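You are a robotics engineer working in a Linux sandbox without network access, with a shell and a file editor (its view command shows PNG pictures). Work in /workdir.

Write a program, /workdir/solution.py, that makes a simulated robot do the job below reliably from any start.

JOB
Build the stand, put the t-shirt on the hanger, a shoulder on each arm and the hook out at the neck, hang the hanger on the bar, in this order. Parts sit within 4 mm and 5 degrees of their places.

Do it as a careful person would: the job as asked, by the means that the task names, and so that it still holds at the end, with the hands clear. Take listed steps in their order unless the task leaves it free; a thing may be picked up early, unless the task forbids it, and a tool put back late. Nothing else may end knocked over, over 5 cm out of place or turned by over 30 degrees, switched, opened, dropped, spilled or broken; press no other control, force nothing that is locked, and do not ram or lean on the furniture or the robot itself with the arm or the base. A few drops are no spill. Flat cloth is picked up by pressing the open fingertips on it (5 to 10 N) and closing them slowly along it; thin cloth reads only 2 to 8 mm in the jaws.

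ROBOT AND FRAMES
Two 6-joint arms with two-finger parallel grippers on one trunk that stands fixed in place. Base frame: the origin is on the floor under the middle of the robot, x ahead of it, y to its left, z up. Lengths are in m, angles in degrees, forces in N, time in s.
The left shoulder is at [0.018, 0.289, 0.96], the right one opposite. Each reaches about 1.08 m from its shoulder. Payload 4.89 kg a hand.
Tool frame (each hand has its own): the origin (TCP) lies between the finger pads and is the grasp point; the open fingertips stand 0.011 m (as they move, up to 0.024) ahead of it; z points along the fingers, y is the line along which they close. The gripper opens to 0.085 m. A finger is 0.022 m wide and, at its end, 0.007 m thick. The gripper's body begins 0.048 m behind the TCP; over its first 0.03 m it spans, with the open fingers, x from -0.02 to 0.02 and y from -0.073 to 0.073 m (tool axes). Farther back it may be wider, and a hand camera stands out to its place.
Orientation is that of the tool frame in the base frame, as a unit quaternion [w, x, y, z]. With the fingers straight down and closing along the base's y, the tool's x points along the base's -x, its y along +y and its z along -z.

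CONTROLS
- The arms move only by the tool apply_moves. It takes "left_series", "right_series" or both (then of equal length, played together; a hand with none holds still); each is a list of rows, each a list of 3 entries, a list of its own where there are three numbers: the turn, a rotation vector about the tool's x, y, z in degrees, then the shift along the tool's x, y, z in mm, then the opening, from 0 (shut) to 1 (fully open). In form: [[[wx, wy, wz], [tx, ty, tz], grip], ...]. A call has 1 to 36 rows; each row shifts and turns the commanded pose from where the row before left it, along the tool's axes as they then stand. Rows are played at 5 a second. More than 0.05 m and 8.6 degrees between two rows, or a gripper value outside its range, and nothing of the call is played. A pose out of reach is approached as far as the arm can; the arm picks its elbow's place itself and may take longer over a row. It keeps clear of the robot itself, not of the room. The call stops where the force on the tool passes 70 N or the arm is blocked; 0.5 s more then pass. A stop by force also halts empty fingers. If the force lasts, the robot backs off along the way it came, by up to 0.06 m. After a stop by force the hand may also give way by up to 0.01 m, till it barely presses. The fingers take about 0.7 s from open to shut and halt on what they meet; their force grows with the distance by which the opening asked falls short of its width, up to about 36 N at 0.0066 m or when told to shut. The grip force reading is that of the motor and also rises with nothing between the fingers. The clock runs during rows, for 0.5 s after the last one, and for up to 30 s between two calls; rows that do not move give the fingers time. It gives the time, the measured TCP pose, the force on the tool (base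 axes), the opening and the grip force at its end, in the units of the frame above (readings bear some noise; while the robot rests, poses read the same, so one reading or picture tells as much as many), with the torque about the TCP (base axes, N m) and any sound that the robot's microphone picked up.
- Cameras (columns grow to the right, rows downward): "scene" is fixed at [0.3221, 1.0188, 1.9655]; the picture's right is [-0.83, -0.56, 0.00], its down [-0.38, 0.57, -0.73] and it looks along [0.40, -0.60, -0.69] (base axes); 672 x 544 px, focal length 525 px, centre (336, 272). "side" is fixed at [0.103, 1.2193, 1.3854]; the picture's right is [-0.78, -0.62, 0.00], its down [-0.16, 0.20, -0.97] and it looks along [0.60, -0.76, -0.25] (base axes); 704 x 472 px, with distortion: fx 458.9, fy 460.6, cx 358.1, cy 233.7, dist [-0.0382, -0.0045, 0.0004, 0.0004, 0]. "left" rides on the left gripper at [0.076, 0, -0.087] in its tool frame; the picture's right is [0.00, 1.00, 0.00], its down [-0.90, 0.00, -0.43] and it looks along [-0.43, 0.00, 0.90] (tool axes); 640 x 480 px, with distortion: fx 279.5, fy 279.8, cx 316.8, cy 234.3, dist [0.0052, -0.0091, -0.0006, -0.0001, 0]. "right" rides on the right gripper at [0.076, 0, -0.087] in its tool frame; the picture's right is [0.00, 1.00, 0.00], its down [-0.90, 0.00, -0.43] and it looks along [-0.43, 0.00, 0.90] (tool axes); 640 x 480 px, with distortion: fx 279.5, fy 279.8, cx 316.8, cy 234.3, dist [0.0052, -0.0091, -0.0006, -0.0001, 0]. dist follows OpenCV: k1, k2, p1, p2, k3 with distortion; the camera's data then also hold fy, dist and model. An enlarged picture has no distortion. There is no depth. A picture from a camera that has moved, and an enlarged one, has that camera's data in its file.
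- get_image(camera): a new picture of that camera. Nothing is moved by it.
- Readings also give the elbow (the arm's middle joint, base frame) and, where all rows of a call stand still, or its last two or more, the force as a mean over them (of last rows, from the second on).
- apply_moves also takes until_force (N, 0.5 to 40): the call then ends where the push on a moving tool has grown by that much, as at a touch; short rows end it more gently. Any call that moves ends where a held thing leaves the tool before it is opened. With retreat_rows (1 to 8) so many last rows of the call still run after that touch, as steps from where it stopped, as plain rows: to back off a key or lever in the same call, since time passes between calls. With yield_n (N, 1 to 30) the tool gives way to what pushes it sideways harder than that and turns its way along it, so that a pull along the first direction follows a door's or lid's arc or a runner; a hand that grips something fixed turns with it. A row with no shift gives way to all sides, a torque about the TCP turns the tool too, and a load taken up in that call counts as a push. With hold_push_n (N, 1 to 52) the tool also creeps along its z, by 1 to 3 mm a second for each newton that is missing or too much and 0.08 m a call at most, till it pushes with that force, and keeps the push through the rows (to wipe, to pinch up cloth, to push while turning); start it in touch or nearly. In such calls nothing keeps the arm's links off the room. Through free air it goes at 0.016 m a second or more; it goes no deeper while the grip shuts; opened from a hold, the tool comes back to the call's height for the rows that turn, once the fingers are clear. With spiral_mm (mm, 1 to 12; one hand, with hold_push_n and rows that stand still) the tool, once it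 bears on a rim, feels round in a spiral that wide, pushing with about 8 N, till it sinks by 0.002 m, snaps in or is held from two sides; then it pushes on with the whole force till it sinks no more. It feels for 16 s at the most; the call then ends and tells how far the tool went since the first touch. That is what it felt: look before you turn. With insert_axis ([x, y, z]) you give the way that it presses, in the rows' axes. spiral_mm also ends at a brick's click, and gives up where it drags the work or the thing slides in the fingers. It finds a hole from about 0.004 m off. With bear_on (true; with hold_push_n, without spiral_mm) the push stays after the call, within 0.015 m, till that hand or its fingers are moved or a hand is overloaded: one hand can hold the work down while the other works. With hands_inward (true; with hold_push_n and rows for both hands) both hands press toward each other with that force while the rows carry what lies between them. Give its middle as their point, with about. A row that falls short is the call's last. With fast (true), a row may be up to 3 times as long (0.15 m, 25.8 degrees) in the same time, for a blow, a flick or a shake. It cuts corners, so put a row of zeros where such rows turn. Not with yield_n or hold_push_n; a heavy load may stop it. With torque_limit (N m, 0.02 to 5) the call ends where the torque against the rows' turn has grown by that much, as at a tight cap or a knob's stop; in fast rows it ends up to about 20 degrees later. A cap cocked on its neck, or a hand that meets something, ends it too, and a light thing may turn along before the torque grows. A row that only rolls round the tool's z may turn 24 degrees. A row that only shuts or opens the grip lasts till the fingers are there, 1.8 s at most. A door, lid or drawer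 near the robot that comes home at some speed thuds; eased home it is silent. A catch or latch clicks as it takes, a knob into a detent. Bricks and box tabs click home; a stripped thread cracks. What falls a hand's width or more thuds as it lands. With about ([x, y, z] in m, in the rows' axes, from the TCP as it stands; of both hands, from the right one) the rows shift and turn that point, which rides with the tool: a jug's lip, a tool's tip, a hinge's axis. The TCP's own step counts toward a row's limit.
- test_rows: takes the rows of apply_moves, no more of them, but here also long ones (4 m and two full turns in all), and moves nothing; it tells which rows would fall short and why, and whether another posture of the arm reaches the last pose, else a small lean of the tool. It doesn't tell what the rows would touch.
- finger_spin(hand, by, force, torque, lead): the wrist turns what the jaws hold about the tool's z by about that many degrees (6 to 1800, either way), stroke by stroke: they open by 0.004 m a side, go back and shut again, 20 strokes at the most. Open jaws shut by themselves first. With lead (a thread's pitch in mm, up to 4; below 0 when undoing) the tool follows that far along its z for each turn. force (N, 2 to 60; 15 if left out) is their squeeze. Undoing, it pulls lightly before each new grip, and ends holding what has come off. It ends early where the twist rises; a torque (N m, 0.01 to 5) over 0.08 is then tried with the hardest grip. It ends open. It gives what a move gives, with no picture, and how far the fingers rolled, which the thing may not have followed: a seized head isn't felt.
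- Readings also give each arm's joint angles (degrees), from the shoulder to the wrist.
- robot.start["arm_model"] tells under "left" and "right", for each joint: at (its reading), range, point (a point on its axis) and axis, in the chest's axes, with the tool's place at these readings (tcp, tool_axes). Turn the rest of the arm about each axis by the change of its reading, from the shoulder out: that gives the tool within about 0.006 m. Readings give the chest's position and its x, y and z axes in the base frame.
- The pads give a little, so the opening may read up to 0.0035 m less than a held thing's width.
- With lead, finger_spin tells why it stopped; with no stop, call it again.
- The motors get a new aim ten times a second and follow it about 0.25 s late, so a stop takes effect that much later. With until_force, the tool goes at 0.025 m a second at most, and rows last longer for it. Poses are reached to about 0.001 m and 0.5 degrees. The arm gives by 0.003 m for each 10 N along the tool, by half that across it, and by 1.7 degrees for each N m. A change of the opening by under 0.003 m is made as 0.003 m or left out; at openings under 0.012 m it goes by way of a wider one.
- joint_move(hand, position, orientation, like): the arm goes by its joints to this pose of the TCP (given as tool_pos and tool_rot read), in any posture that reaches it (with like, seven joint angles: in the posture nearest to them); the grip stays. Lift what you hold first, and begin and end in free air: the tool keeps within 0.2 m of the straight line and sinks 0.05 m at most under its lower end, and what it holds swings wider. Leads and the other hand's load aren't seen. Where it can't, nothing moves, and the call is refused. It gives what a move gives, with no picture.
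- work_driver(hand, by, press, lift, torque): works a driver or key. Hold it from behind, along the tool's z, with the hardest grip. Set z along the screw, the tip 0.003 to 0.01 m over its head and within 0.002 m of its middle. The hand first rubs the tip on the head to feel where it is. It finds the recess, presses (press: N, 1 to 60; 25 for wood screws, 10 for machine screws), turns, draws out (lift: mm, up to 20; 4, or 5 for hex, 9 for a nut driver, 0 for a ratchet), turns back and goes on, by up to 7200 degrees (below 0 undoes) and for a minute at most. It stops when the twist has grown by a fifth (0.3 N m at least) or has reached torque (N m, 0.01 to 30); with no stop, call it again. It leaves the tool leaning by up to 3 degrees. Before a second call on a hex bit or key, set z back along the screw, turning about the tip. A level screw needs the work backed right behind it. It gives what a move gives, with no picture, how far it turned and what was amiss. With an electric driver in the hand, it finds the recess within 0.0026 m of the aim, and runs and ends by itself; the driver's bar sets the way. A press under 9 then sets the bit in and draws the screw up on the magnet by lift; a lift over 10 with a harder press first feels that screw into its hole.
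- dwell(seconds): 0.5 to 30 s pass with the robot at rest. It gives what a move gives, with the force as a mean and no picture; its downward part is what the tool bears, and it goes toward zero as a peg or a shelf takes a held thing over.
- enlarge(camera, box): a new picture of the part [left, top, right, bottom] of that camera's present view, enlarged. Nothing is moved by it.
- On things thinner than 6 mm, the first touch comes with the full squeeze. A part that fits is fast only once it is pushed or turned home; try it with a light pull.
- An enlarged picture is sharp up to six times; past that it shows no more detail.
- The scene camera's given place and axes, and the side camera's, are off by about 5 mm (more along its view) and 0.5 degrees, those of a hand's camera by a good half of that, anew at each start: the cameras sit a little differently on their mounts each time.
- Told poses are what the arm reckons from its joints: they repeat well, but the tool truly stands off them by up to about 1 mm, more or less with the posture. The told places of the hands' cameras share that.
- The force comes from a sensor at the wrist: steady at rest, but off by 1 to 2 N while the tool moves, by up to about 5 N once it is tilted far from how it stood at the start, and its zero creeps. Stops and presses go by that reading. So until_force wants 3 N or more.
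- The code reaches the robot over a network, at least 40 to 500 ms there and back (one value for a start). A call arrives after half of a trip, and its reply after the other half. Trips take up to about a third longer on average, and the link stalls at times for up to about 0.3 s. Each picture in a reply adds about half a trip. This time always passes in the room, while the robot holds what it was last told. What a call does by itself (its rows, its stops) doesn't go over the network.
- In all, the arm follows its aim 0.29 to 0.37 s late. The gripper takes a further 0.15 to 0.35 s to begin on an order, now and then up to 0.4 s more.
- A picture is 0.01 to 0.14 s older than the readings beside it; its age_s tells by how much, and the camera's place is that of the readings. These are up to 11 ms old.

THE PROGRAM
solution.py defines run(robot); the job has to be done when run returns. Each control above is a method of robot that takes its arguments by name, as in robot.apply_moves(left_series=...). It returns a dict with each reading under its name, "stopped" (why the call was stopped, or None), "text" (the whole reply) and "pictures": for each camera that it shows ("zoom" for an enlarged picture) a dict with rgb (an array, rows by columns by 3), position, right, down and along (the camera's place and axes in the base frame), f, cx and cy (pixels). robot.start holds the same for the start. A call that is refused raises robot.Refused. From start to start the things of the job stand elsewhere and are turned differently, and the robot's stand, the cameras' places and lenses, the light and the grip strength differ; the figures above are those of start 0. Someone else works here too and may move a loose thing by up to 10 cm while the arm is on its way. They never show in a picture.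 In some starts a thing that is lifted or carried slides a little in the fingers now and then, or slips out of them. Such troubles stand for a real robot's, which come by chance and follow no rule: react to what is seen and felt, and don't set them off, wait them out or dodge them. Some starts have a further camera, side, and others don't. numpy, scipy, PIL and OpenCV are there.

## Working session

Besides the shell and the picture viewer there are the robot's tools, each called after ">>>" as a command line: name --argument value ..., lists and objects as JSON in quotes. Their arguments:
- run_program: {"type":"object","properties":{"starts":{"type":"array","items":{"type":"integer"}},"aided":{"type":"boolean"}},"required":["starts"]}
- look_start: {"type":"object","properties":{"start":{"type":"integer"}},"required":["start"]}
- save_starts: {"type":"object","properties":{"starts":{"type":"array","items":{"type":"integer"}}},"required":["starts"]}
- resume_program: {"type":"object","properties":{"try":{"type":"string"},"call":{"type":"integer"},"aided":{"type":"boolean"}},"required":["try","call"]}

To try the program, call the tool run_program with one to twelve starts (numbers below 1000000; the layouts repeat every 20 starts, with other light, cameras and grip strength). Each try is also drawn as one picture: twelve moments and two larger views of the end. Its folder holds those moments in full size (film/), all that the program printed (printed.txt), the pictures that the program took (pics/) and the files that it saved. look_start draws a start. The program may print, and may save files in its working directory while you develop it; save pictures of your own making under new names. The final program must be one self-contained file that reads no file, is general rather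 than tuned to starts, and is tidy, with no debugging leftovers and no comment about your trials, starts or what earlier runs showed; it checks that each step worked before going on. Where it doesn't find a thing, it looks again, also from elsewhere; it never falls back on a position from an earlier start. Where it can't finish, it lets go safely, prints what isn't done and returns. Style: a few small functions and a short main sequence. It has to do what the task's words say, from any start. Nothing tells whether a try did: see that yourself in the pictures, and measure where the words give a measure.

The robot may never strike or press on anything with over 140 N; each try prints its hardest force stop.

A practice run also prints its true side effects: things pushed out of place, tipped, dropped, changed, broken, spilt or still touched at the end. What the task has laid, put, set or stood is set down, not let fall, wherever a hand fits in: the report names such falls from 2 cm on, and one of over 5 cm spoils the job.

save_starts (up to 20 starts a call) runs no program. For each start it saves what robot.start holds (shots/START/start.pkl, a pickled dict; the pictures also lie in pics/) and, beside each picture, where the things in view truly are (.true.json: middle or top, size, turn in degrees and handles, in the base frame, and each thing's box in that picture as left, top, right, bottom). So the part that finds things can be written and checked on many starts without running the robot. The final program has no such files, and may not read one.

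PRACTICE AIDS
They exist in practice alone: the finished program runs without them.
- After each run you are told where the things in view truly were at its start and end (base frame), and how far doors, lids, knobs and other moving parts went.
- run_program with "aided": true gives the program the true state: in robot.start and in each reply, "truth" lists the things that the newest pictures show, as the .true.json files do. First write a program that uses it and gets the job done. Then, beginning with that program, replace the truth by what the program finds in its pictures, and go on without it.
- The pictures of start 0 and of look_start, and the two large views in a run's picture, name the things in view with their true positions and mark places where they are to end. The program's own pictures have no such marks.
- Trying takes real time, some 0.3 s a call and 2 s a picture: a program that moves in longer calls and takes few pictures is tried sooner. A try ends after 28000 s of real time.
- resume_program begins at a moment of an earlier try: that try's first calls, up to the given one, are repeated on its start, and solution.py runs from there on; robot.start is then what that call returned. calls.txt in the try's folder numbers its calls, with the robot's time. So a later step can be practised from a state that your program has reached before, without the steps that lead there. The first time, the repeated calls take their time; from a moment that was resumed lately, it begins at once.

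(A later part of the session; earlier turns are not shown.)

View /tmp/m1.png

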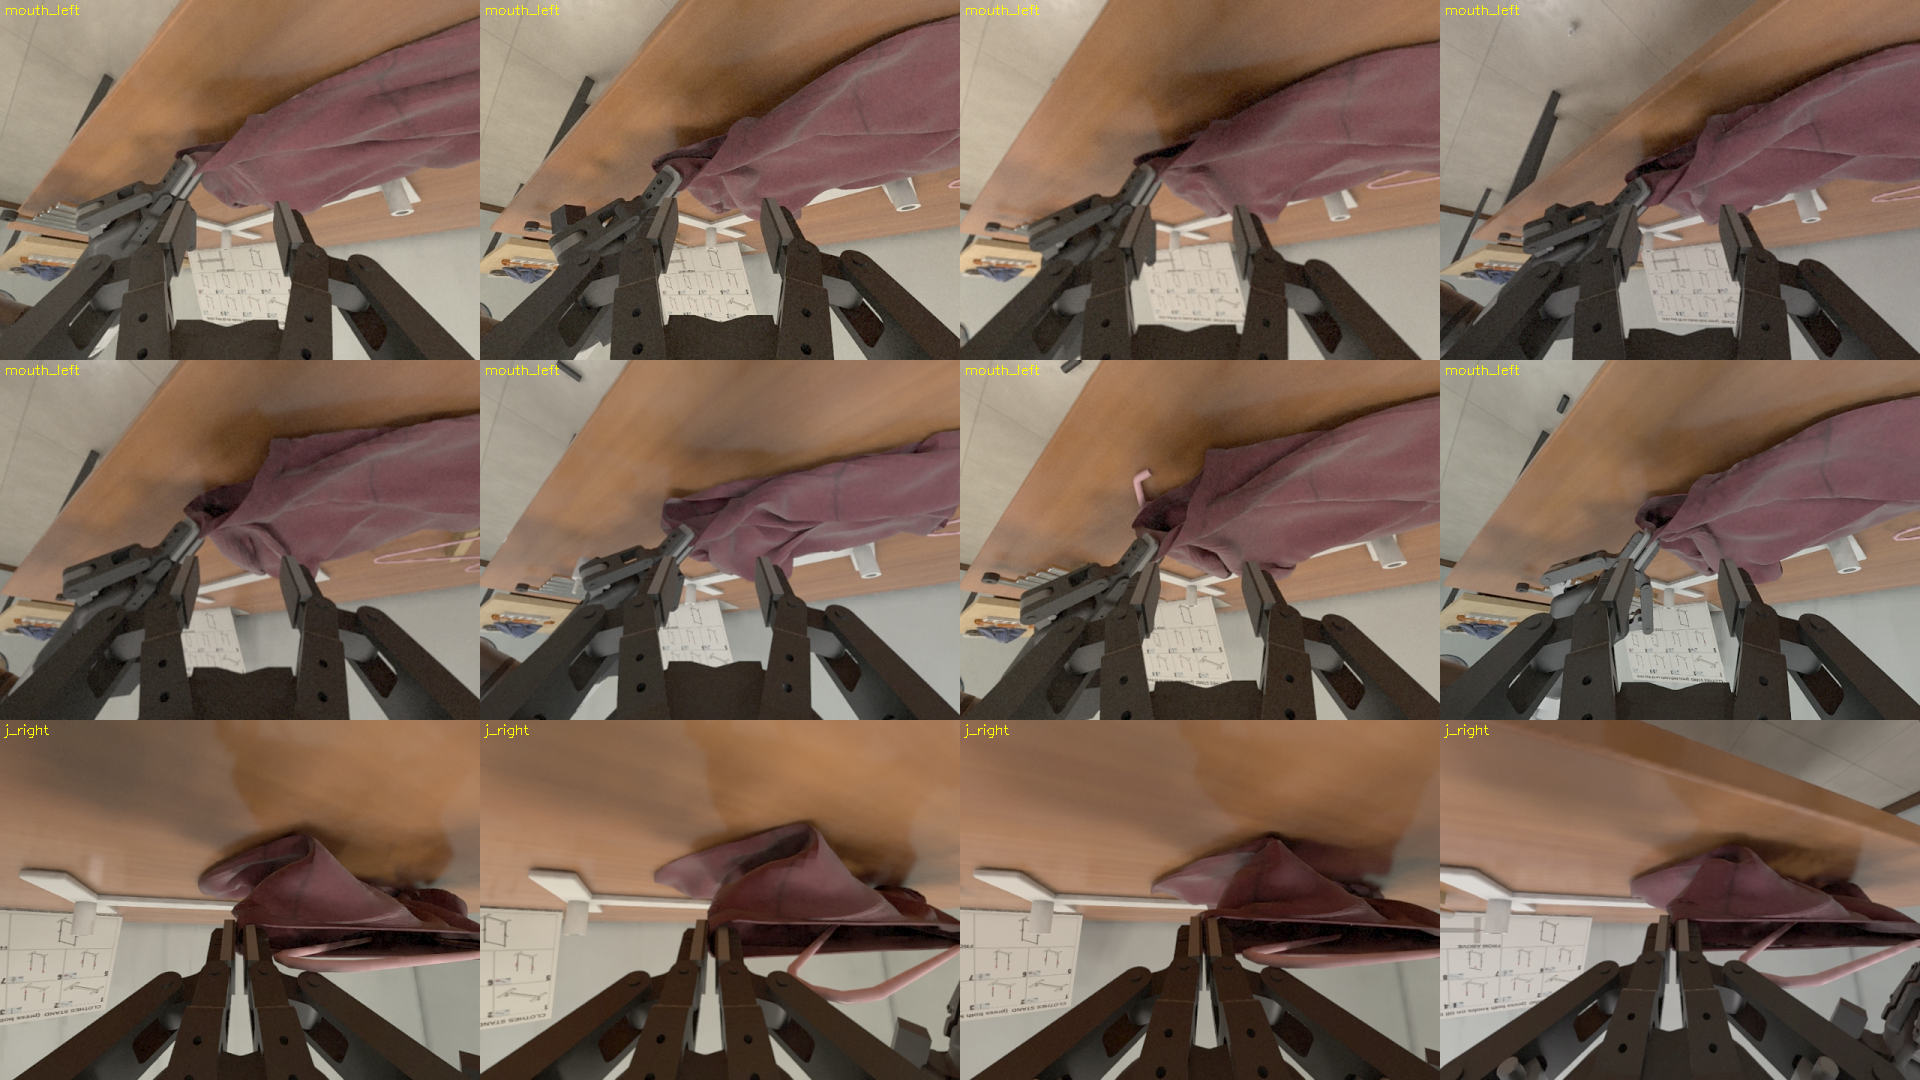

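```bash
cd /workdir && wc -l src/*.py exp/sh16.py exp/dev.py exp/as2.py && cat src/a_core.py src/b_kin.py src/c_cam.py
```

```text
  180 src/a_core.py
   65 src/b_kin.py
   77 src/c_cam.py
  135 src/d_plan.py
   76 src/e_parts.py
  215 src/f_see.py
  160 src/g_find.py
  167 src/h_hold.py
  323 src/i_stand.py
  127 src/j_shirt.py
  157 src/k_hanger.py
  118 exp/sh16.py
   22 exp/dev.py
   72 exp/as2.py
 1894 total
from contextlib import contextmanager
from itertools import chain as iter_chain, product

import numpy as np
import cv2
from scipy import ndimage, optimize
from scipy.spatial.distance import cdist
from scipy.spatial.transform import Rotation

HANDS = ('left', 'right')
OTHER = {'left': 'right', 'right': 'left'}
SIDE = {'left': 1, 'right': -1}
X, Y, Z = np.eye(3)
SPAN = 0.085


class Failed(Exception):
    """A step did not work."""


def unit(v):
    return np.asarray(v, float) / np.linalg.norm(v)


def turn(axis, degrees):
    return Rotation.from_rotvec(unit(axis) * np.radians(degrees)).as_matrix()


def frame(p, R=np.eye(3)):
    T = np.eye(4)
    T[:3, :3], T[:3, 3] = R, p
    return T


def aim(p, along, camera_side):
    """Tool pose at p with the fingers along `along` and the camera toward `camera_side`."""
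    z = unit(along)
    y = unit(np.cross(z, camera_side))
    return frame(p, np.column_stack([np.cross(y, z), y, z]))


def tool(p, yaw=0.0, lean=0.0, roll=0.0):
    """Tool pose: fingers down, leaned by `lean` toward the heading `yaw`, rolled about themselves."""
    return frame(p, turn(Z, yaw) @ turn(Y, 180 - lean) @ turn(Z, roll))


def shifted(T, d):
    return frame(T[:3, 3] + d, T[:3, :3])


def heading(degrees):
    return np.array([np.cos(np.radians(degrees)), np.sin(np.radians(degrees)), 0.0])


def yaw_of(v):
    return float(np.degrees(np.arctan2(v[1], v[0])))


def wrap(degrees, period=360):
    return (degrees + period / 2) % period - period / 2


def angle_between(A, B):
    return float(np.degrees(Rotation.from_matrix(A[:3, :3].T @ B[:3, :3]).magnitude()))


def blend(A, B, s):
    w = Rotation.from_matrix(A[:3, :3].T @ B[:3, :3]).as_rotvec()
    return frame(A[:3, 3] + s * (B[:3, 3] - A[:3, 3]), A[:3, :3] @ Rotation.from_rotvec(w * s).as_matrix())


def steps_between(A, B, step, swing):
    return max(1, int(np.ceil(max(np.linalg.norm(B[:3, 3] - A[:3, 3]) / step, angle_between(A, B) / swing))))


def choose(options, rate, trouble):
    """The first option that rates well, else the best one that is possible at all."""
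    best, top = None, 0
    for option in options:
        score = rate(option)
        if score >= 0.7:
            return option
        if score > top:
            best, top = option, score
    if not top:
        raise Failed(trouble)
    return best


def rows_of(start, poses, grip):
    rows = []
    for k, T in enumerate(poses):
        D = np.linalg.inv(start) @ T
        rows.append([np.degrees(Rotation.from_matrix(D[:3, :3]).as_rotvec()).tolist(), (D[:3, 3] * 1000).tolist(),
                     float(grip[k] if np.ndim(grip) else grip)])
        start = T
    return rows


class Rig:
    """The robot, its last readings and what it knows of the things round it."""

    def __init__(self, robot):
        self.robot = robot
        self.now = dict(robot.start)
        self.fixed = {}
        self.loose = []
        self.held = dict.fromkeys(HANDS)
        self.sockets = {}
        self.random = np.random.default_rng(0)
        self.mounts = {h: np.zeros(3) for h in HANDS}
        self.grip = {h: (1.0 if self.now[h + '_finger_gap'] > 0.08 else 0.0 if self.now[h + '_grip_force'] > 5 else self.now[h + '_finger_gap'] / SPAN) for h in HANDS}

    def call(self, name, **args):
        reply = getattr(self.robot, name)(**args)
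        self.now.update(reply)
        return reply

    def pose(self, hand):
        w, x, y, z = self.now[hand + '_tool_rot']
        return frame(self.now[hand + '_tool_pos'], Rotation.from_quat([x, y, z, w]).as_matrix())

    def gap(self, hand):
        return self.now[hand + '_finger_gap']

    def force(self, hand):
        return np.array(self.now[hand + '_force'])

    def torque(self, hand):
        return np.array(self.now[hand + '_torque'])

    def joints(self, hand):
        return np.delete(np.array(self.now[hand + '_joint angles']), 2)

    def play(self, paths, grips=None, **options):
        """Plays equally long lists of poses; returns why it was stopped, or None."""
        self.grip.update(grips or {})
        rows = {h: rows_of(self.pose(h), path, self.grip[h]) for h, path in paths.items()}
        for h in paths:
            self.grip[h] = rows[h][-1][2]
        count = len(next(iter(rows.values())))
        for k in range(0, count, 36):
            reply = self.call('apply_moves', **{h + '_series': r[k:k + 36] for h, r in rows.items()}, **options)
            if reply['stopped']:
                return reply['stopped']
        return None

    def move(self, step=0.04, swing=8.0, rest=0, grips=None, options=None, **goals):
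        """Straight moves through one pose or a list of poses for each hand named."""
        goals = {h: (g if isinstance(g, list) else [g]) for h, g in goals.items()}
        at = {h: self.pose(h) for h in goals}
        paths = {h: [] for h in goals}
        for k in range(len(next(iter(goals.values())))):
            n = max(steps_between(at[h], goals[h][k], step, swing) for h in goals)
            for h in goals:
                paths[h] += [blend(at[h], goals[h][k], (i + 1) / n) for i in range(n)]
                at[h] = goals[h][k]
        for h in goals:
            paths[h] += [at[h]] * rest
        return self.play(paths, grips, **(options or {}))

    def go(self, hand, goal, **args):
        return self.move(**{hand: goal}, **args)

    def jaws(self, hand, opening, rows=3):
        self.play({hand: [self.pose(hand)] * rows}, {hand: opening})
        return self.gap(hand)

    def picture(self, camera, box=None):
        """A picture, with the camera's place corrected and a mask of what the robot doesn't hide."""
        if box is None:
            pic = self.call('get_image', camera=camera)['pictures'][camera]
        else:
            pic = self.call('enlarge', camera=camera, box=[int(v) for v in box])['pictures']['zoom']
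        pic = {key: np.array(value) if isinstance(value, list) else value for key, value in pic.items()}
        balls = [arm_balls(h, self.joints(h), self.gap(h), NOTHING) for h in HANDS if h != camera]
        if camera in HANDS:
            pic['position'] = pic['position'] + self.pose(camera)[:3, :3] @ self.mounts[camera]
            balls.append(carried(self.pose(camera), np.vstack([HAND_BALLS[[2, 5, 6, 7]], finger_balls(self.gap(camera))])))
        return dict(pic, clear=clear_of(pic, np.vstack(balls)))


# ---------------------------------------------------------------- the arms

SHOULDER = np.array([0.06, 0.42, 0.96])
UPPER, FORE, OFFSET, WRIST, HAND_LENGTH = 0.425, 0.392, 0.134, 0.1, 0.242
TOOL_AT_ZERO = np.array([[-1.0, 0, 0], [0, 0, -1], [0, -1, 0]])
LIMITS = np.array([[-170, 170], [-95, 112], [2, 164], [-66, 273], [-170, 170], [-175, 175]], float)
MIRROR = np.diag([1.0, -1, 1, 1])


def rot(k, degrees):
    c, s = np.cos(np.radians(degrees)), np.sin(np.radians(degrees))
    i, j = (k + 1) % 3, (k + 2) % 3
    R = np.eye(3)
    R[i, i], R[i, j], R[j, i], R[j, j] = c, -s, s, c
    return R


def links(hand, q):
    """Tool pose and the corner points of the arm for six joint angles."""
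    R1 = rot(2, -q[0])
    R2 = R1 @ rot(1, q[1])
    R3 = R2 @ rot(1, q[2])
    R4 = R3 @ rot(1, -q[3])
    R = R4 @ rot(0, q[4]) @ rot(1, q[5]) @ TOOL_AT_ZERO
    out = R1[:, 1]
    elbow = SHOULDER + UPPER * R2[:, 2]
    fore = elbow + FORE * R3[:, 2]
    knee = fore - OFFSET * out
    wrist = knee + WRIST * R4[:, 0]
    T = frame(wrist + HAND_LENGTH * R[:, 2], R)
    points = np.array([SHOULDER - 0.138 * out, elbow - 0.138 * out, elbow - 0.007 * out, fore - 0.007 * out, knee, wrist])
    return (T, points) if hand == 'left' else (MIRROR @ T @ MIRROR, points * [1, -1, 1])


def joints_for(hand, T, flip=1):
    """Joint angles that reach T with the elbow up, or None; `flip` picks the wrist's side."""
    T = T if hand == 'left' else MIRROR @ T @ MIRROR
    w = T[:3, 3] - HAND_LENGTH * T[:3, 2] - SHOULDER
    radius = np.hypot(w[0], w[1])
    if radius < OFFSET + 0.01:
        return None
    swing = np.degrees(np.arctan2(w[1], w[0]) + np.arcsin(OFFSET / radius))
    R1 = rot(2, -swing)
    w, R = R1 @ w, R1 @ T[:3, :3] @ TOOL_AT_ZERO.T
    q5 = flip * np.degrees(np.arccos(np.clip(R[1, 1], -1, 1)))
    pitch = np.arctan2(flip * R[0, 1], flip * R[2, 1])
    q6 = np.degrees(np.arctan2(flip * R[1, 0], -flip * R[1, 2]))
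    x, z = w[0] - WRIST * np.cos(pitch), w[2] + WRIST * np.sin(pitch)
    c = (x * x + z * z - UPPER ** 2 - FORE ** 2) / (2 * UPPER * FORE)
    if abs(c) > 1:
        return None
    q3 = np.arccos(c)
    q2 = np.arctan2(x, z) - np.arctan2(FORE * np.sin(q3), UPPER + FORE * np.cos(q3))
    q4 = wrap(np.degrees(q2 + q3 - pitch) - 103.5) + 103.5
    return np.array([-swing, np.degrees(q2), np.degrees(q3), q4, q5, q6])


def slack(q):
    """How far, in degrees, a posture is from the joints' ends, the stretched elbow and lined-up axes."""
    if q is None:
        return -100.0
    ahead = np.sin(np.radians([q[1], q[1] + q[2], 90 + q[1] + q[2] - q[3]])) @ [UPPER, FORE, WRIST]
    return float(min(*(q - LIMITS[:, 0]), *(LIMITS[:, 1] - q), q[2] - 12, abs(q[4]) - 15, 165 - abs(q[4]), 400 * (ahead - 0.08)))


# ---------------------------------------------------------------- cameras

LENS = np.array([0.076, 0.0, -0.087])


def axes_of(pic):
    return np.array([pic['right'], pic['down'], pic['along']], float)


def lens_of(pic):
    K = np.array([[pic['f'], 0, pic['cx']], [0, pic.get('fy', pic['f']), pic['cy']], [0, 0, 1.0]])
    return K, np.array(pic.get('dist', np.zeros(5)), float)


def project(pic, points):
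    """Pixel coordinates (pixel centres at whole numbers) of points in the base frame."""
    c = (np.asarray(points, float) - pic['position']) @ axes_of(pic).T
    K, (k1, k2, p1, p2, k3) = lens_of(pic)
    depth = np.maximum(c[..., 2], 1e-4)
    x, y = c[..., 0] / depth, c[..., 1] / depth
    r2 = np.minimum(x * x + y * y, 3.0)
    gain = 1 + r2 * (k1 + r2 * (k2 + r2 * k3))
    u = x * gain + 2 * p1 * x * y + p2 * (r2 + 2 * x * x)
    v = y * gain + p1 * (r2 + 2 * y * y) + 2 * p2 * x * y
    return np.stack([K[0, 0] * u + K[0, 2], K[1, 1] * v + K[1, 2]], -1) - 0.5


def rays(pic, pixels):
    pixels = np.asarray(pixels, float)
    flat = cv2.undistortPoints(pixels.reshape(-1, 1, 2) + 0.5, *lens_of(pic)).reshape(-1, 2)
    d = np.column_stack([flat, np.ones(len(flat))]) @ axes_of(pic)
    return (d / np.linalg.norm(d, axis=1, keepdims=True)).reshape(pixels.shape[:-1] + (3,))


def on_level(pic, pixels, z):
    d = rays(pic, pixels)
    return pic['position'] + d * ((z - pic['position'][2]) / d[..., 2:])


def camera_at(rig, hand, T):
    R = T[:3, :3]
    return dict(rig.robot.start['pictures'][hand], position=T[:3, 3] + R @ LENS, right=R @ Y,
                down=R @ [-0.903, 0, -0.43], along=R @ [-0.43, 0, 0.903])


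def in_view(pic, point):
    """Whether a hand camera shows a point, and not behind the gripper's body."""
    u, v = project(pic, point)
    return bool(25 < u < 615 and 25 < v < 350)


def zoom_on(rig, camera, point, size):
    """Enlarged picture of a field `size` metres wide round a point."""
    pic = camera_at(rig, camera, rig.pose(camera)) if camera in HANDS else rig.robot.start['pictures'][camera]
    full = np.array(pic['rgb'].shape[1::-1])
    half = full / 2 * np.clip(size * pic['f'] / np.linalg.norm(point - pic['position']) / full[0], 1 / 6, 1)
    middle = np.clip(project(pic, point), half, full - half)
    return rig.picture(camera, np.round(np.r_[middle - half, middle + half]))


def sighting(target, distance, yaw, lean, roll=0, off=5):
    """Tool pose whose camera sees a target along a heading and lean, `off` degrees aside of the fingers' line."""
    R = tool(target, yaw, lean, roll)[:3, :3]
    return frame(target - distance * R[:, 2] - R @ turn(Y, off) @ LENS, R @ turn(Y, off))


def clear_of(pic, balls):
    """1 where none of the balls covers the picture."""
    mask = np.ones(pic['rgb'].shape[:2], np.float32)
    for ball in balls:
        towards = ball[:3] - pic['position']
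        if towards @ pic['along'] > ball[3]:
            rim = project(pic, ball[:3] + (ball[3] + 0.003) * spokes(towards, 12))
            cv2.fillConvexPoly(mask, np.clip(rim, -9999, 9999).astype(np.int32), 0)
    return mask
```

```bash
cd /workdir && cat src/j_shirt.py src/k_hanger.py
```

```text
# ---------------------------------------------------------------- spreading the shirt

SLEEVE_UP = tool([0.6, 0.24, 1.4], -20, 15, 28)
LIP = np.array([(-21, -26), (-8, -18), (0, 0), (11, 23)])  # the hanging neck's back edge, in mm to the right and down
FINGERTIP = 0.024
PAR = dict(deep=0.01, slide=0.03, height=0.06, ease=0.0, lean=48, roll=0, skew=-8, nose=0.024, side=0.04, over=1, settle=0.08, rho=0.045, last=0.055)


def has_cloth(rig, hand):
    return 0.0007 < rig.gap(hand) < 0.012


def sleeve_in(pics, near):
    """The corner of the cloth that lies nearest to the left hand."""
    view = TopView(pics, [*near[:2], 0.733], (0.3, 0.3), 0.002)
    cloth = ndimage.binary_opening(ndimage.binary_closing(view.share['purple'] > 0.9, iterations=2), iterations=3)
    labels, count = ndimage.label(cloth)
    sizes = np.bincount(labels.ravel())[1:] * view.pixel ** 2
    if not count or sizes.max() < 0.012:
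        raise Failed('the shirt is not in sight')
    heap = view.point(np.argwhere(labels == 1 + sizes.argmax())[:, ::-1])
    reach = heap @ heading(135)
    return heap[reach > reach.max() - 0.008].mean(0) + [-0.003, 0.009, 0]


def lift_by_sleeve(rig):
    if not len(rig.fixed['shirt']):
        raise Failed('the shirt is not in sight')
    middle = rig.fixed['shirt'][:, :3].mean(0)
    spots = [middle + [-0.08, y, 0] for y in (0, 0.14)]
    tip = sleeve_in([look_at(rig, 'left', spot, 0.9, from_above('left', spot, 0.36)) for spot in spots], middle)
    T = tool([*tip[:2], TABLE + FINGERTIP], 135)
    travel(rig, 'right', neck_view(70)[0], 1)
    travel(rig, 'left', shifted(T, 0.1 * Z), 0.6)
    rig.go('left', T, step=0.048)
    rig.jaws('left', 0, 1)
    if not has_cloth(rig, 'left'):
        let_go(rig, 'left', 0.15 * Z)
        raise Failed('the left hand missed the sleeve')
    rig.fixed['shirt'] = NOTHING
    rig.go('left', [shifted(T, 0.256 * Z), tool(SLEEVE_UP[:3, 3] + 0.12 * Y, 45, 8), SLEEVE_UP], step=0.048, swing=8.5, rest=8)


def neck_view(yaw):
    """The right hand's pose for a look along a heading, and where the neck should hang."""
    near = SLEEVE_UP[:3, 3] + [0, -0.05, -0.3]
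    return sighting(near, 0.24, yaw, 80, 0, 15), near


def cloth_on(pic, grid):
    """Which points of a grid a picture shows as cloth, and how bright."""
    pixels = project(pic, grid)
    r, g, b = np.moveaxis(cv2.GaussianBlur(sample(pic['rgb'].astype(np.float32), pixels), (0, 0), 1), -1, 0)
    return (r > 1.35 * g) & (b > 0.88 * g - 3) & (sample(pic['clear'], pixels) > 0.99), r


def lip_in(pic, near):
    """How well a picture shows the back edge of the neck's dark opening, and a point on the line of sight to it."""
    down, right = np.mgrid[-70:70, -100:100][..., None] / 1000
    grid = near + right * unit(np.cross(near - pic['position'], Z)) - down * Z
    cloth, red = cloth_on(pic, grid)
    dark = cloth * np.log(np.clip(np.median(np.r_[red[cloth], 1]) / (red + 1), 1, 4)).astype(np.float32)
    scores = np.zeros(red.shape)
    for lip in (LIP * [width, 1] for width in (0.7, 0.9, 1.1)):
        score = 1
        for a, b, weight in zip(lip, lip[1:], (0.5, 0.25, 0.25)):
            out = unit([b[1] - a[1], a[0] - b[0]])
            inside, outside = (cv2.line(np.zeros((81, 81), np.float32), *np.round([a, b] + shift * out + 40).astype(int).tolist(), 1, width)
                               for shift, width in ((-6, 8), (4, 4)))
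            score *= np.maximum(cv2.filter2D(dark, -1, inside / inside.sum() - outside / outside.sum()), 0) ** weight
        scores = np.maximum(scores, score)
    return scores.max(), grid.reshape(-1, 3)[scores.argmax()]


def find_neck(rig):
    """The middle of the collar's back edge."""
    seen = []
    for yaw in (70, 40):
        T, near = neck_view(yaw)
        if seen:
            rig.go('right', T, step=0.048)
        pic = rig.picture('right')
        seen.append((pic, lip_in(pic, near)[1]))
    return crossing(*zip(*seen))


def pinch_collar(rig, neck):
    """Puts one finger into the neck, slides it down toward the shoulder seam and shuts the jaws on the collar's back."""
    yaw = yaw_of(neck - SLEEVE_UP[:3, 3] - [0.002, 0.008, 0]) + 132
    T = tool(neck + PAR['deep'] * heading(yaw), yaw, 90, -25)
    rig.go('right', [T @ frame(-0.09 * Z), T @ frame(-0.05 * Z)], step=0.048, grips={'right': 0.27})
    moment(rig, 'b')
    rig.go('right', [T, T @ frame(-0.012 * Y), T @ frame([PAR['slide'], -0.013, -0.003])], step=0.015)
    rig.jaws('right', 0, 1)
    moment(rig, 'd')
    if not has_cloth(rig, 'right'):
        let_go(rig, 'right', -0.12 * rig.pose('right')[:3, 2])
        raise Failed('the right hand missed the collar')


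def bench(rig):
    """Where the collar is laid down: x runs toward the hem, y toward the sleeve that the left hand holds."""
    left, right = (rig.sockets[hand] for hand in HANDS)
    return frame([(left[0] + right[0]) / 2 - 0.3, 0.02, TABLE], turn(Z, yaw_of(left - right) - 90 + PAR['skew']))


def collar_up(rig):
    return bench(rig) @ tool([PAR['ease'], 0, PAR['height'] + FINGERTIP], 90, PAR['lean'], PAR['roll'])


def lay_down(rig):
    """Lays the shirt on its front, with the neck toward the robot, and lets go of the sleeve."""
    span = np.linalg.norm((rig.pose('left') - rig.pose('right'))[:3, 3]) - 0.012
    wide, W = np.sqrt(span ** 2 - 0.1 ** 2) - 0.01, bench(rig)
    low = 0.025 if PAR['ease'] else PAR['height']
    way = [(0.155, 0.52, 0), (0.19, 0.36, 0), (0.185, 0.245, 0), (0.09, 0.11 + low, 0.4), (0, low, 1)]
    left = [W @ tool([x + 0.1 * f, wide, FINGERTIP + max(z - 0.1 * (1 - f), 0.03)], -25, 30, 30 - 60 * f) for x, z, f in way]
    right = [W @ tool([x, 0, FINGERTIP + z], 70 + 20 * f, 45 - 15 * f) for x, z, f in way]
    rig.move(step=0.048, swing=8.5, rest=3, left=[shifted(blend(rig.pose('left'), left[0], 0.4), [0, 0.04, 0.03]), left[0]],
             right=[blend(rig.pose('right'), right[0], 0.5), right[0]])
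    rig.move(step=0.03, left=left[1:] + left[-1:], right=right[1:] + [collar_up(rig)])
    rig.jaws('left', 0.6, 1)
    rig.go('left', shifted(left[-1], [-0.03, 0.04, 0.1]), step=0.048)
    if not has_cloth(rig, 'right'):
        raise Failed('the collar slipped')


# ---------------------------------------------------------------- putting the shirt on the hanger

NOSE = np.array([0.166, -0.104])  # the middle of the bend at the end of the hanger's second arm
HOOK_BACK = np.array([-0.022, 0, 0.042])
HOOK_SEAT = np.array([-0.001, 0, 0.0635])


def stem_grip(lean):
    along = turn(X, -lean) @ -Y
    return aim(0.001 * Z - 0.006 * along, along, Z)


def stem_grips(rig, part):
    """(ease, pose, grip); the jaws may come down a little askew, and then turn the hanger to that pose."""
    room = Room(rig, 'left', gap=0.03, without=[part])
    for lean, twist in product(range(6, 41, 2), (0, 3, -3, 6, -6, 9, -9)):
        P, G = part.pose @ frame(0 * Z, turn(Y, twist)), stem_grip(lean)
        q = joints_for('left', shifted(P @ G, 0.09 * Z))
        yield min(3.5 * room.ease(P @ G, shifted(P @ G, 0.09 * Z)), 0 if q is None else (q[2] - 12) / 12), P, G


def fetch_hanger(rig):
    """Takes the hanger by its stem in the left hand."""
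    part = next((p for p in rig.loose if p.kind == 'hanger'), None)
    if not part:
        raise Failed('the hanger is not in sight')
    spot = placed(part.pose, -0.04 * Z)
    pic = look_at(rig, 'left', spot, 0.6, from_above('left', spot, 0.36))
    score, P = edge_fit(pic, part.pose, SOLIDS['hanger'], [0.02 * X, 0.02 * Y], [6 * Z])
    rig.loose[rig.loose.index(part)] = part = Part('hanger', P)
    ease, *plan = easiest(stem_grips(rig, part))
    if score < 0.3 or not ease:
        raise Failed('the hanger is not to be had where it was seen')
    pick(rig, 'left', part, *plan)


def measure_hook(rig, hand, camera, pivot):
    """Finds how the hanger has slid and turned about the point at which a hand holds it."""
    P = held_pose(rig, hand) @ frame(pivot)
    x, y, z = P[:3, :3].T
    hook = [(a - pivot, b - pivot, r) for a, b, r in SOLIDS['hanger'][-8:]]
    score, P = edge_fit(zoom_on(rig, camera, placed(P, 0.04 * Z - pivot), 0.14), P, hook, [0.004 * x, 0.006 * z], [12 * y])
    if score > 0.3:
        rig.held[hand] = Part('hanger', np.linalg.inv(rig.pose(hand)) @ P @ frame(-pivot))


def holding(rig, hand, H):
    return H @ np.linalg.inv(rig.held[hand].pose)


def lead(rig, stances, **how):
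    """Moves the hanger and the pinched collar through pairs of poses."""
    stop = rig.move(left=[holding(rig, 'left', H) for H, _ in stances], right=[T for _, T in stances], **how)
    if stop or not has_cloth(rig, 'right') or not holds(rig, 'left'):
        raise Failed(f'the collar does not follow: {stop}')


def level_hanger(rig, x, y, z, yaw):
    """The hanger lying level with its first tip at a point of the bench, pointing along `yaw`."""
    return bench(rig) @ frame([x, y, z], turn(Z, yaw + 180) @ turn(X, 90)) @ frame([0.184, 0, 0.104])


def stance(H, x, z, above, yaw, lean=52):
    """The hanger's pose, and the right hand's over its point (x, z), at `yaw` to the way in which the first arm points."""
    return H, tool(placed(H, [x, above, z]), yaw_of(-H[:3, 0]) + yaw, lean)


def thread_way(rig):
    T, side, low = collar_up(rig), PAR['side'], PAR['nose']
    return [(level_hanger(rig, -0.06, side - 0.01, low, 30), T), (level_hanger(rig, 0.03, side + 0.005, low, 30), T),
            (level_hanger(rig, 0.085, 0.09, 0.03, 45), shifted(T, (0.03 - PAR['ease']) * X)), stance(level_hanger(rig, 0.105, 0.17, 0.03, 62), -0.03, -0.13, 0.04, 30),
            stance(level_hanger(rig, 0.12, 0.26, 0.03, 75), 0.06, -0.125 if PAR['over'] else -0.15, 0.036, 18)]


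def thread(rig):
    """Pushes the hanger's first arm through the neck into the left sleeve."""
    measure_hook(rig, 'left', 'left', 0 * Z)
    way = thread_way(rig)
    travel(rig, 'left', shifted(holding(rig, 'left', way[0][0]), 0.03 * Z))
    lead(rig, way[:1])
    moment(rig, 'e')
    lead(rig, way[1:3], step=0.02)
    moment(rig, 'f')
    lead(rig, way[3:], step=0.02)
    moment(rig, 'h')


def crux_way(rig):
    H = level_hanger(rig, 0.12, 0.26, 0.085, 75)
    round_nose = [stance(H, *(NOSE + PAR['rho'] * heading(-90 - yaw)[:2] + 0.005 * heading(-yaw)[:2]), -0.004, max(yaw, -90))
                  for yaw in (-25, -50, -75, -100)]
    along_bar = [stance(H, 0.11, -0.118, 0.033, 15), stance(H, 0.16, -0.118, 0.033, 8), stance(H, 0.162, -0.146, 0.025, 5)] if PAR['over'] else \
        [stance(H, 0.07, -0.15, 0.02, 15), stance(H, 0.11, -0.146, -0.004, 12)]
    return [along_bar + [stance(H, 0.162, -0.102 - PAR['rho'], -0.004, 3)], round_nose[:2], round_nose[2:],
            [stance(H, 0.19, -0.059, -0.004, -90), stance(H, 0.15, -0.036, 0, -85)]]


def over_second_arm(rig):
    """Stretches the collar round the end of the hanger's second arm and draws it up to the hook."""
    slack_force = rig.force('right')
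    for name, way in zip('ijkl', crux_way(rig)):
        lead(rig, way, step=0.015, swing=7)
        moment(rig, name)
        if name == 'j' and np.linalg.norm(rig.force('right') - slack_force) < 10:
            raise Failed('the hanger did not go into the neck')
    H = level_hanger(rig, 0.12, 0.26, 0.026, 75) if PAR['settle'] else way[0][0]
    lead(rig, [stance(H, 0.14, -0.03, 0.03, -70), stance(H @ frame(PAR['settle'] * X), PAR['last'], -0.02, 0.03, -35, 54)], step=0.02)
    moment(rig, 'p')
    rig.jaws('right', 0.2, 1)
    rig.go('right', shifted(rig.pose('right') @ frame(-0.07 * Z), 0.03 * H[:3, 0]), step=0.03)


# ---------------------------------------------------------------- hanging it up

def pass_hanger(rig):
    """Lifts the dressed hanger and passes it to the right hand, which takes the hook's back between its flat pads."""
    start = held_pose(rig, 'left')
    x, yaw = bench(rig)[0, 3], yaw_of(-start[:3, 0]) - 180
    way = [frame([x, 0.1 - 0.1 * f, z], turn(Z, yaw + f * (20 - yaw)) @ turn(X, tilt)) for z, f, tilt in ((0.92, 0.1, 70), (1.15, 0.5, 55), (1.3, 1, 50))]
    along = turn(Y, 20) @ X
    T = way[-1] @ aim(HOOK_BACK - 0.011 * along, along, -Z)
    rig.move(step=0.048, swing=8.5, left=[holding(rig, 'left', H) for H in way],
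             right=[tool([0.58, -0.25, 1], 35, 45), tool([0.5, -0.25, 1.3], 20, 65), shifted(T @ frame(-0.07 * Z), [0, -0.03, 0.02])])
    moment(rig, 'q')
    take_over(rig, 'right', T)
    moment(rig, 'r')
    let_go(rig, 'left', -0.1 * rig.pose('left')[:3, 2])


def measure_rail(rig):
    """The pose of the bar's middle, with y along it."""
    left, right = (on_post(rig, hand, BAR_HEIGHT) for hand in HANDS)
    B = frame((left + right) / 2, turn(Z, yaw_of(left - right) - 90))
    pic = look_at(rig, 'left', B[:3, 3], 0.3, [(distance, yaw, lean, 0, 25) for lean in (125, 115) for distance in (0.3, 0.42, 0.55) for yaw in (-25, -35, -45, -55)])
    score, B = edge_fit(pic, B, [rod([0, y, 0], [0, y + 0.05, 0], 0.008) for y in (-0.1, -0.05, 0, 0.05)], [0.05 * B[:3, 0]], [6 * Z])
    if score < 0.2:
        raise Failed('the bar is not seen where it should be')
    return B


def hanging_way(P):
    """The hanger's poses as its hook goes over a point of the bar."""
    return [P @ frame(0 * Z, turn(Y, -tilt)) @ frame(-np.array([x, 0, z])) for x, z, tilt in
            ((0.26, 0.02, 0), (0.06, 0.02, 10), (0.018, 0.025, 10), (0.006, 0.04, 10), (0.002, 0.054, 8), (-0.001, 0.063, 6))]


def hang_up(rig, B):
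    room = Room(rig, 'right', load=NOTHING, beside=NOTHING, without=['bar'])
    spots = (B @ frame(-off * Y, turn(Z, yaw)) for off in np.arange(0, 0.11, 0.02) for yaw in (15, 25, 5))
    way = hanging_way(choose(spots, lambda P: room.ease(*(holding(rig, 'right', H) for H in hanging_way(P))), 'the bar is out of reach'))
    rig.go('right', [holding(rig, 'right', H) for H in way[:2]], step=0.03)
    moment(rig, 's')
    rig.go('right', [holding(rig, 'right', H) for H in way[2:]], step=0.008)
    moment(rig, 't')
    let_go(rig, 'right', -0.12 * rig.pose('right')[:3, 2])
```

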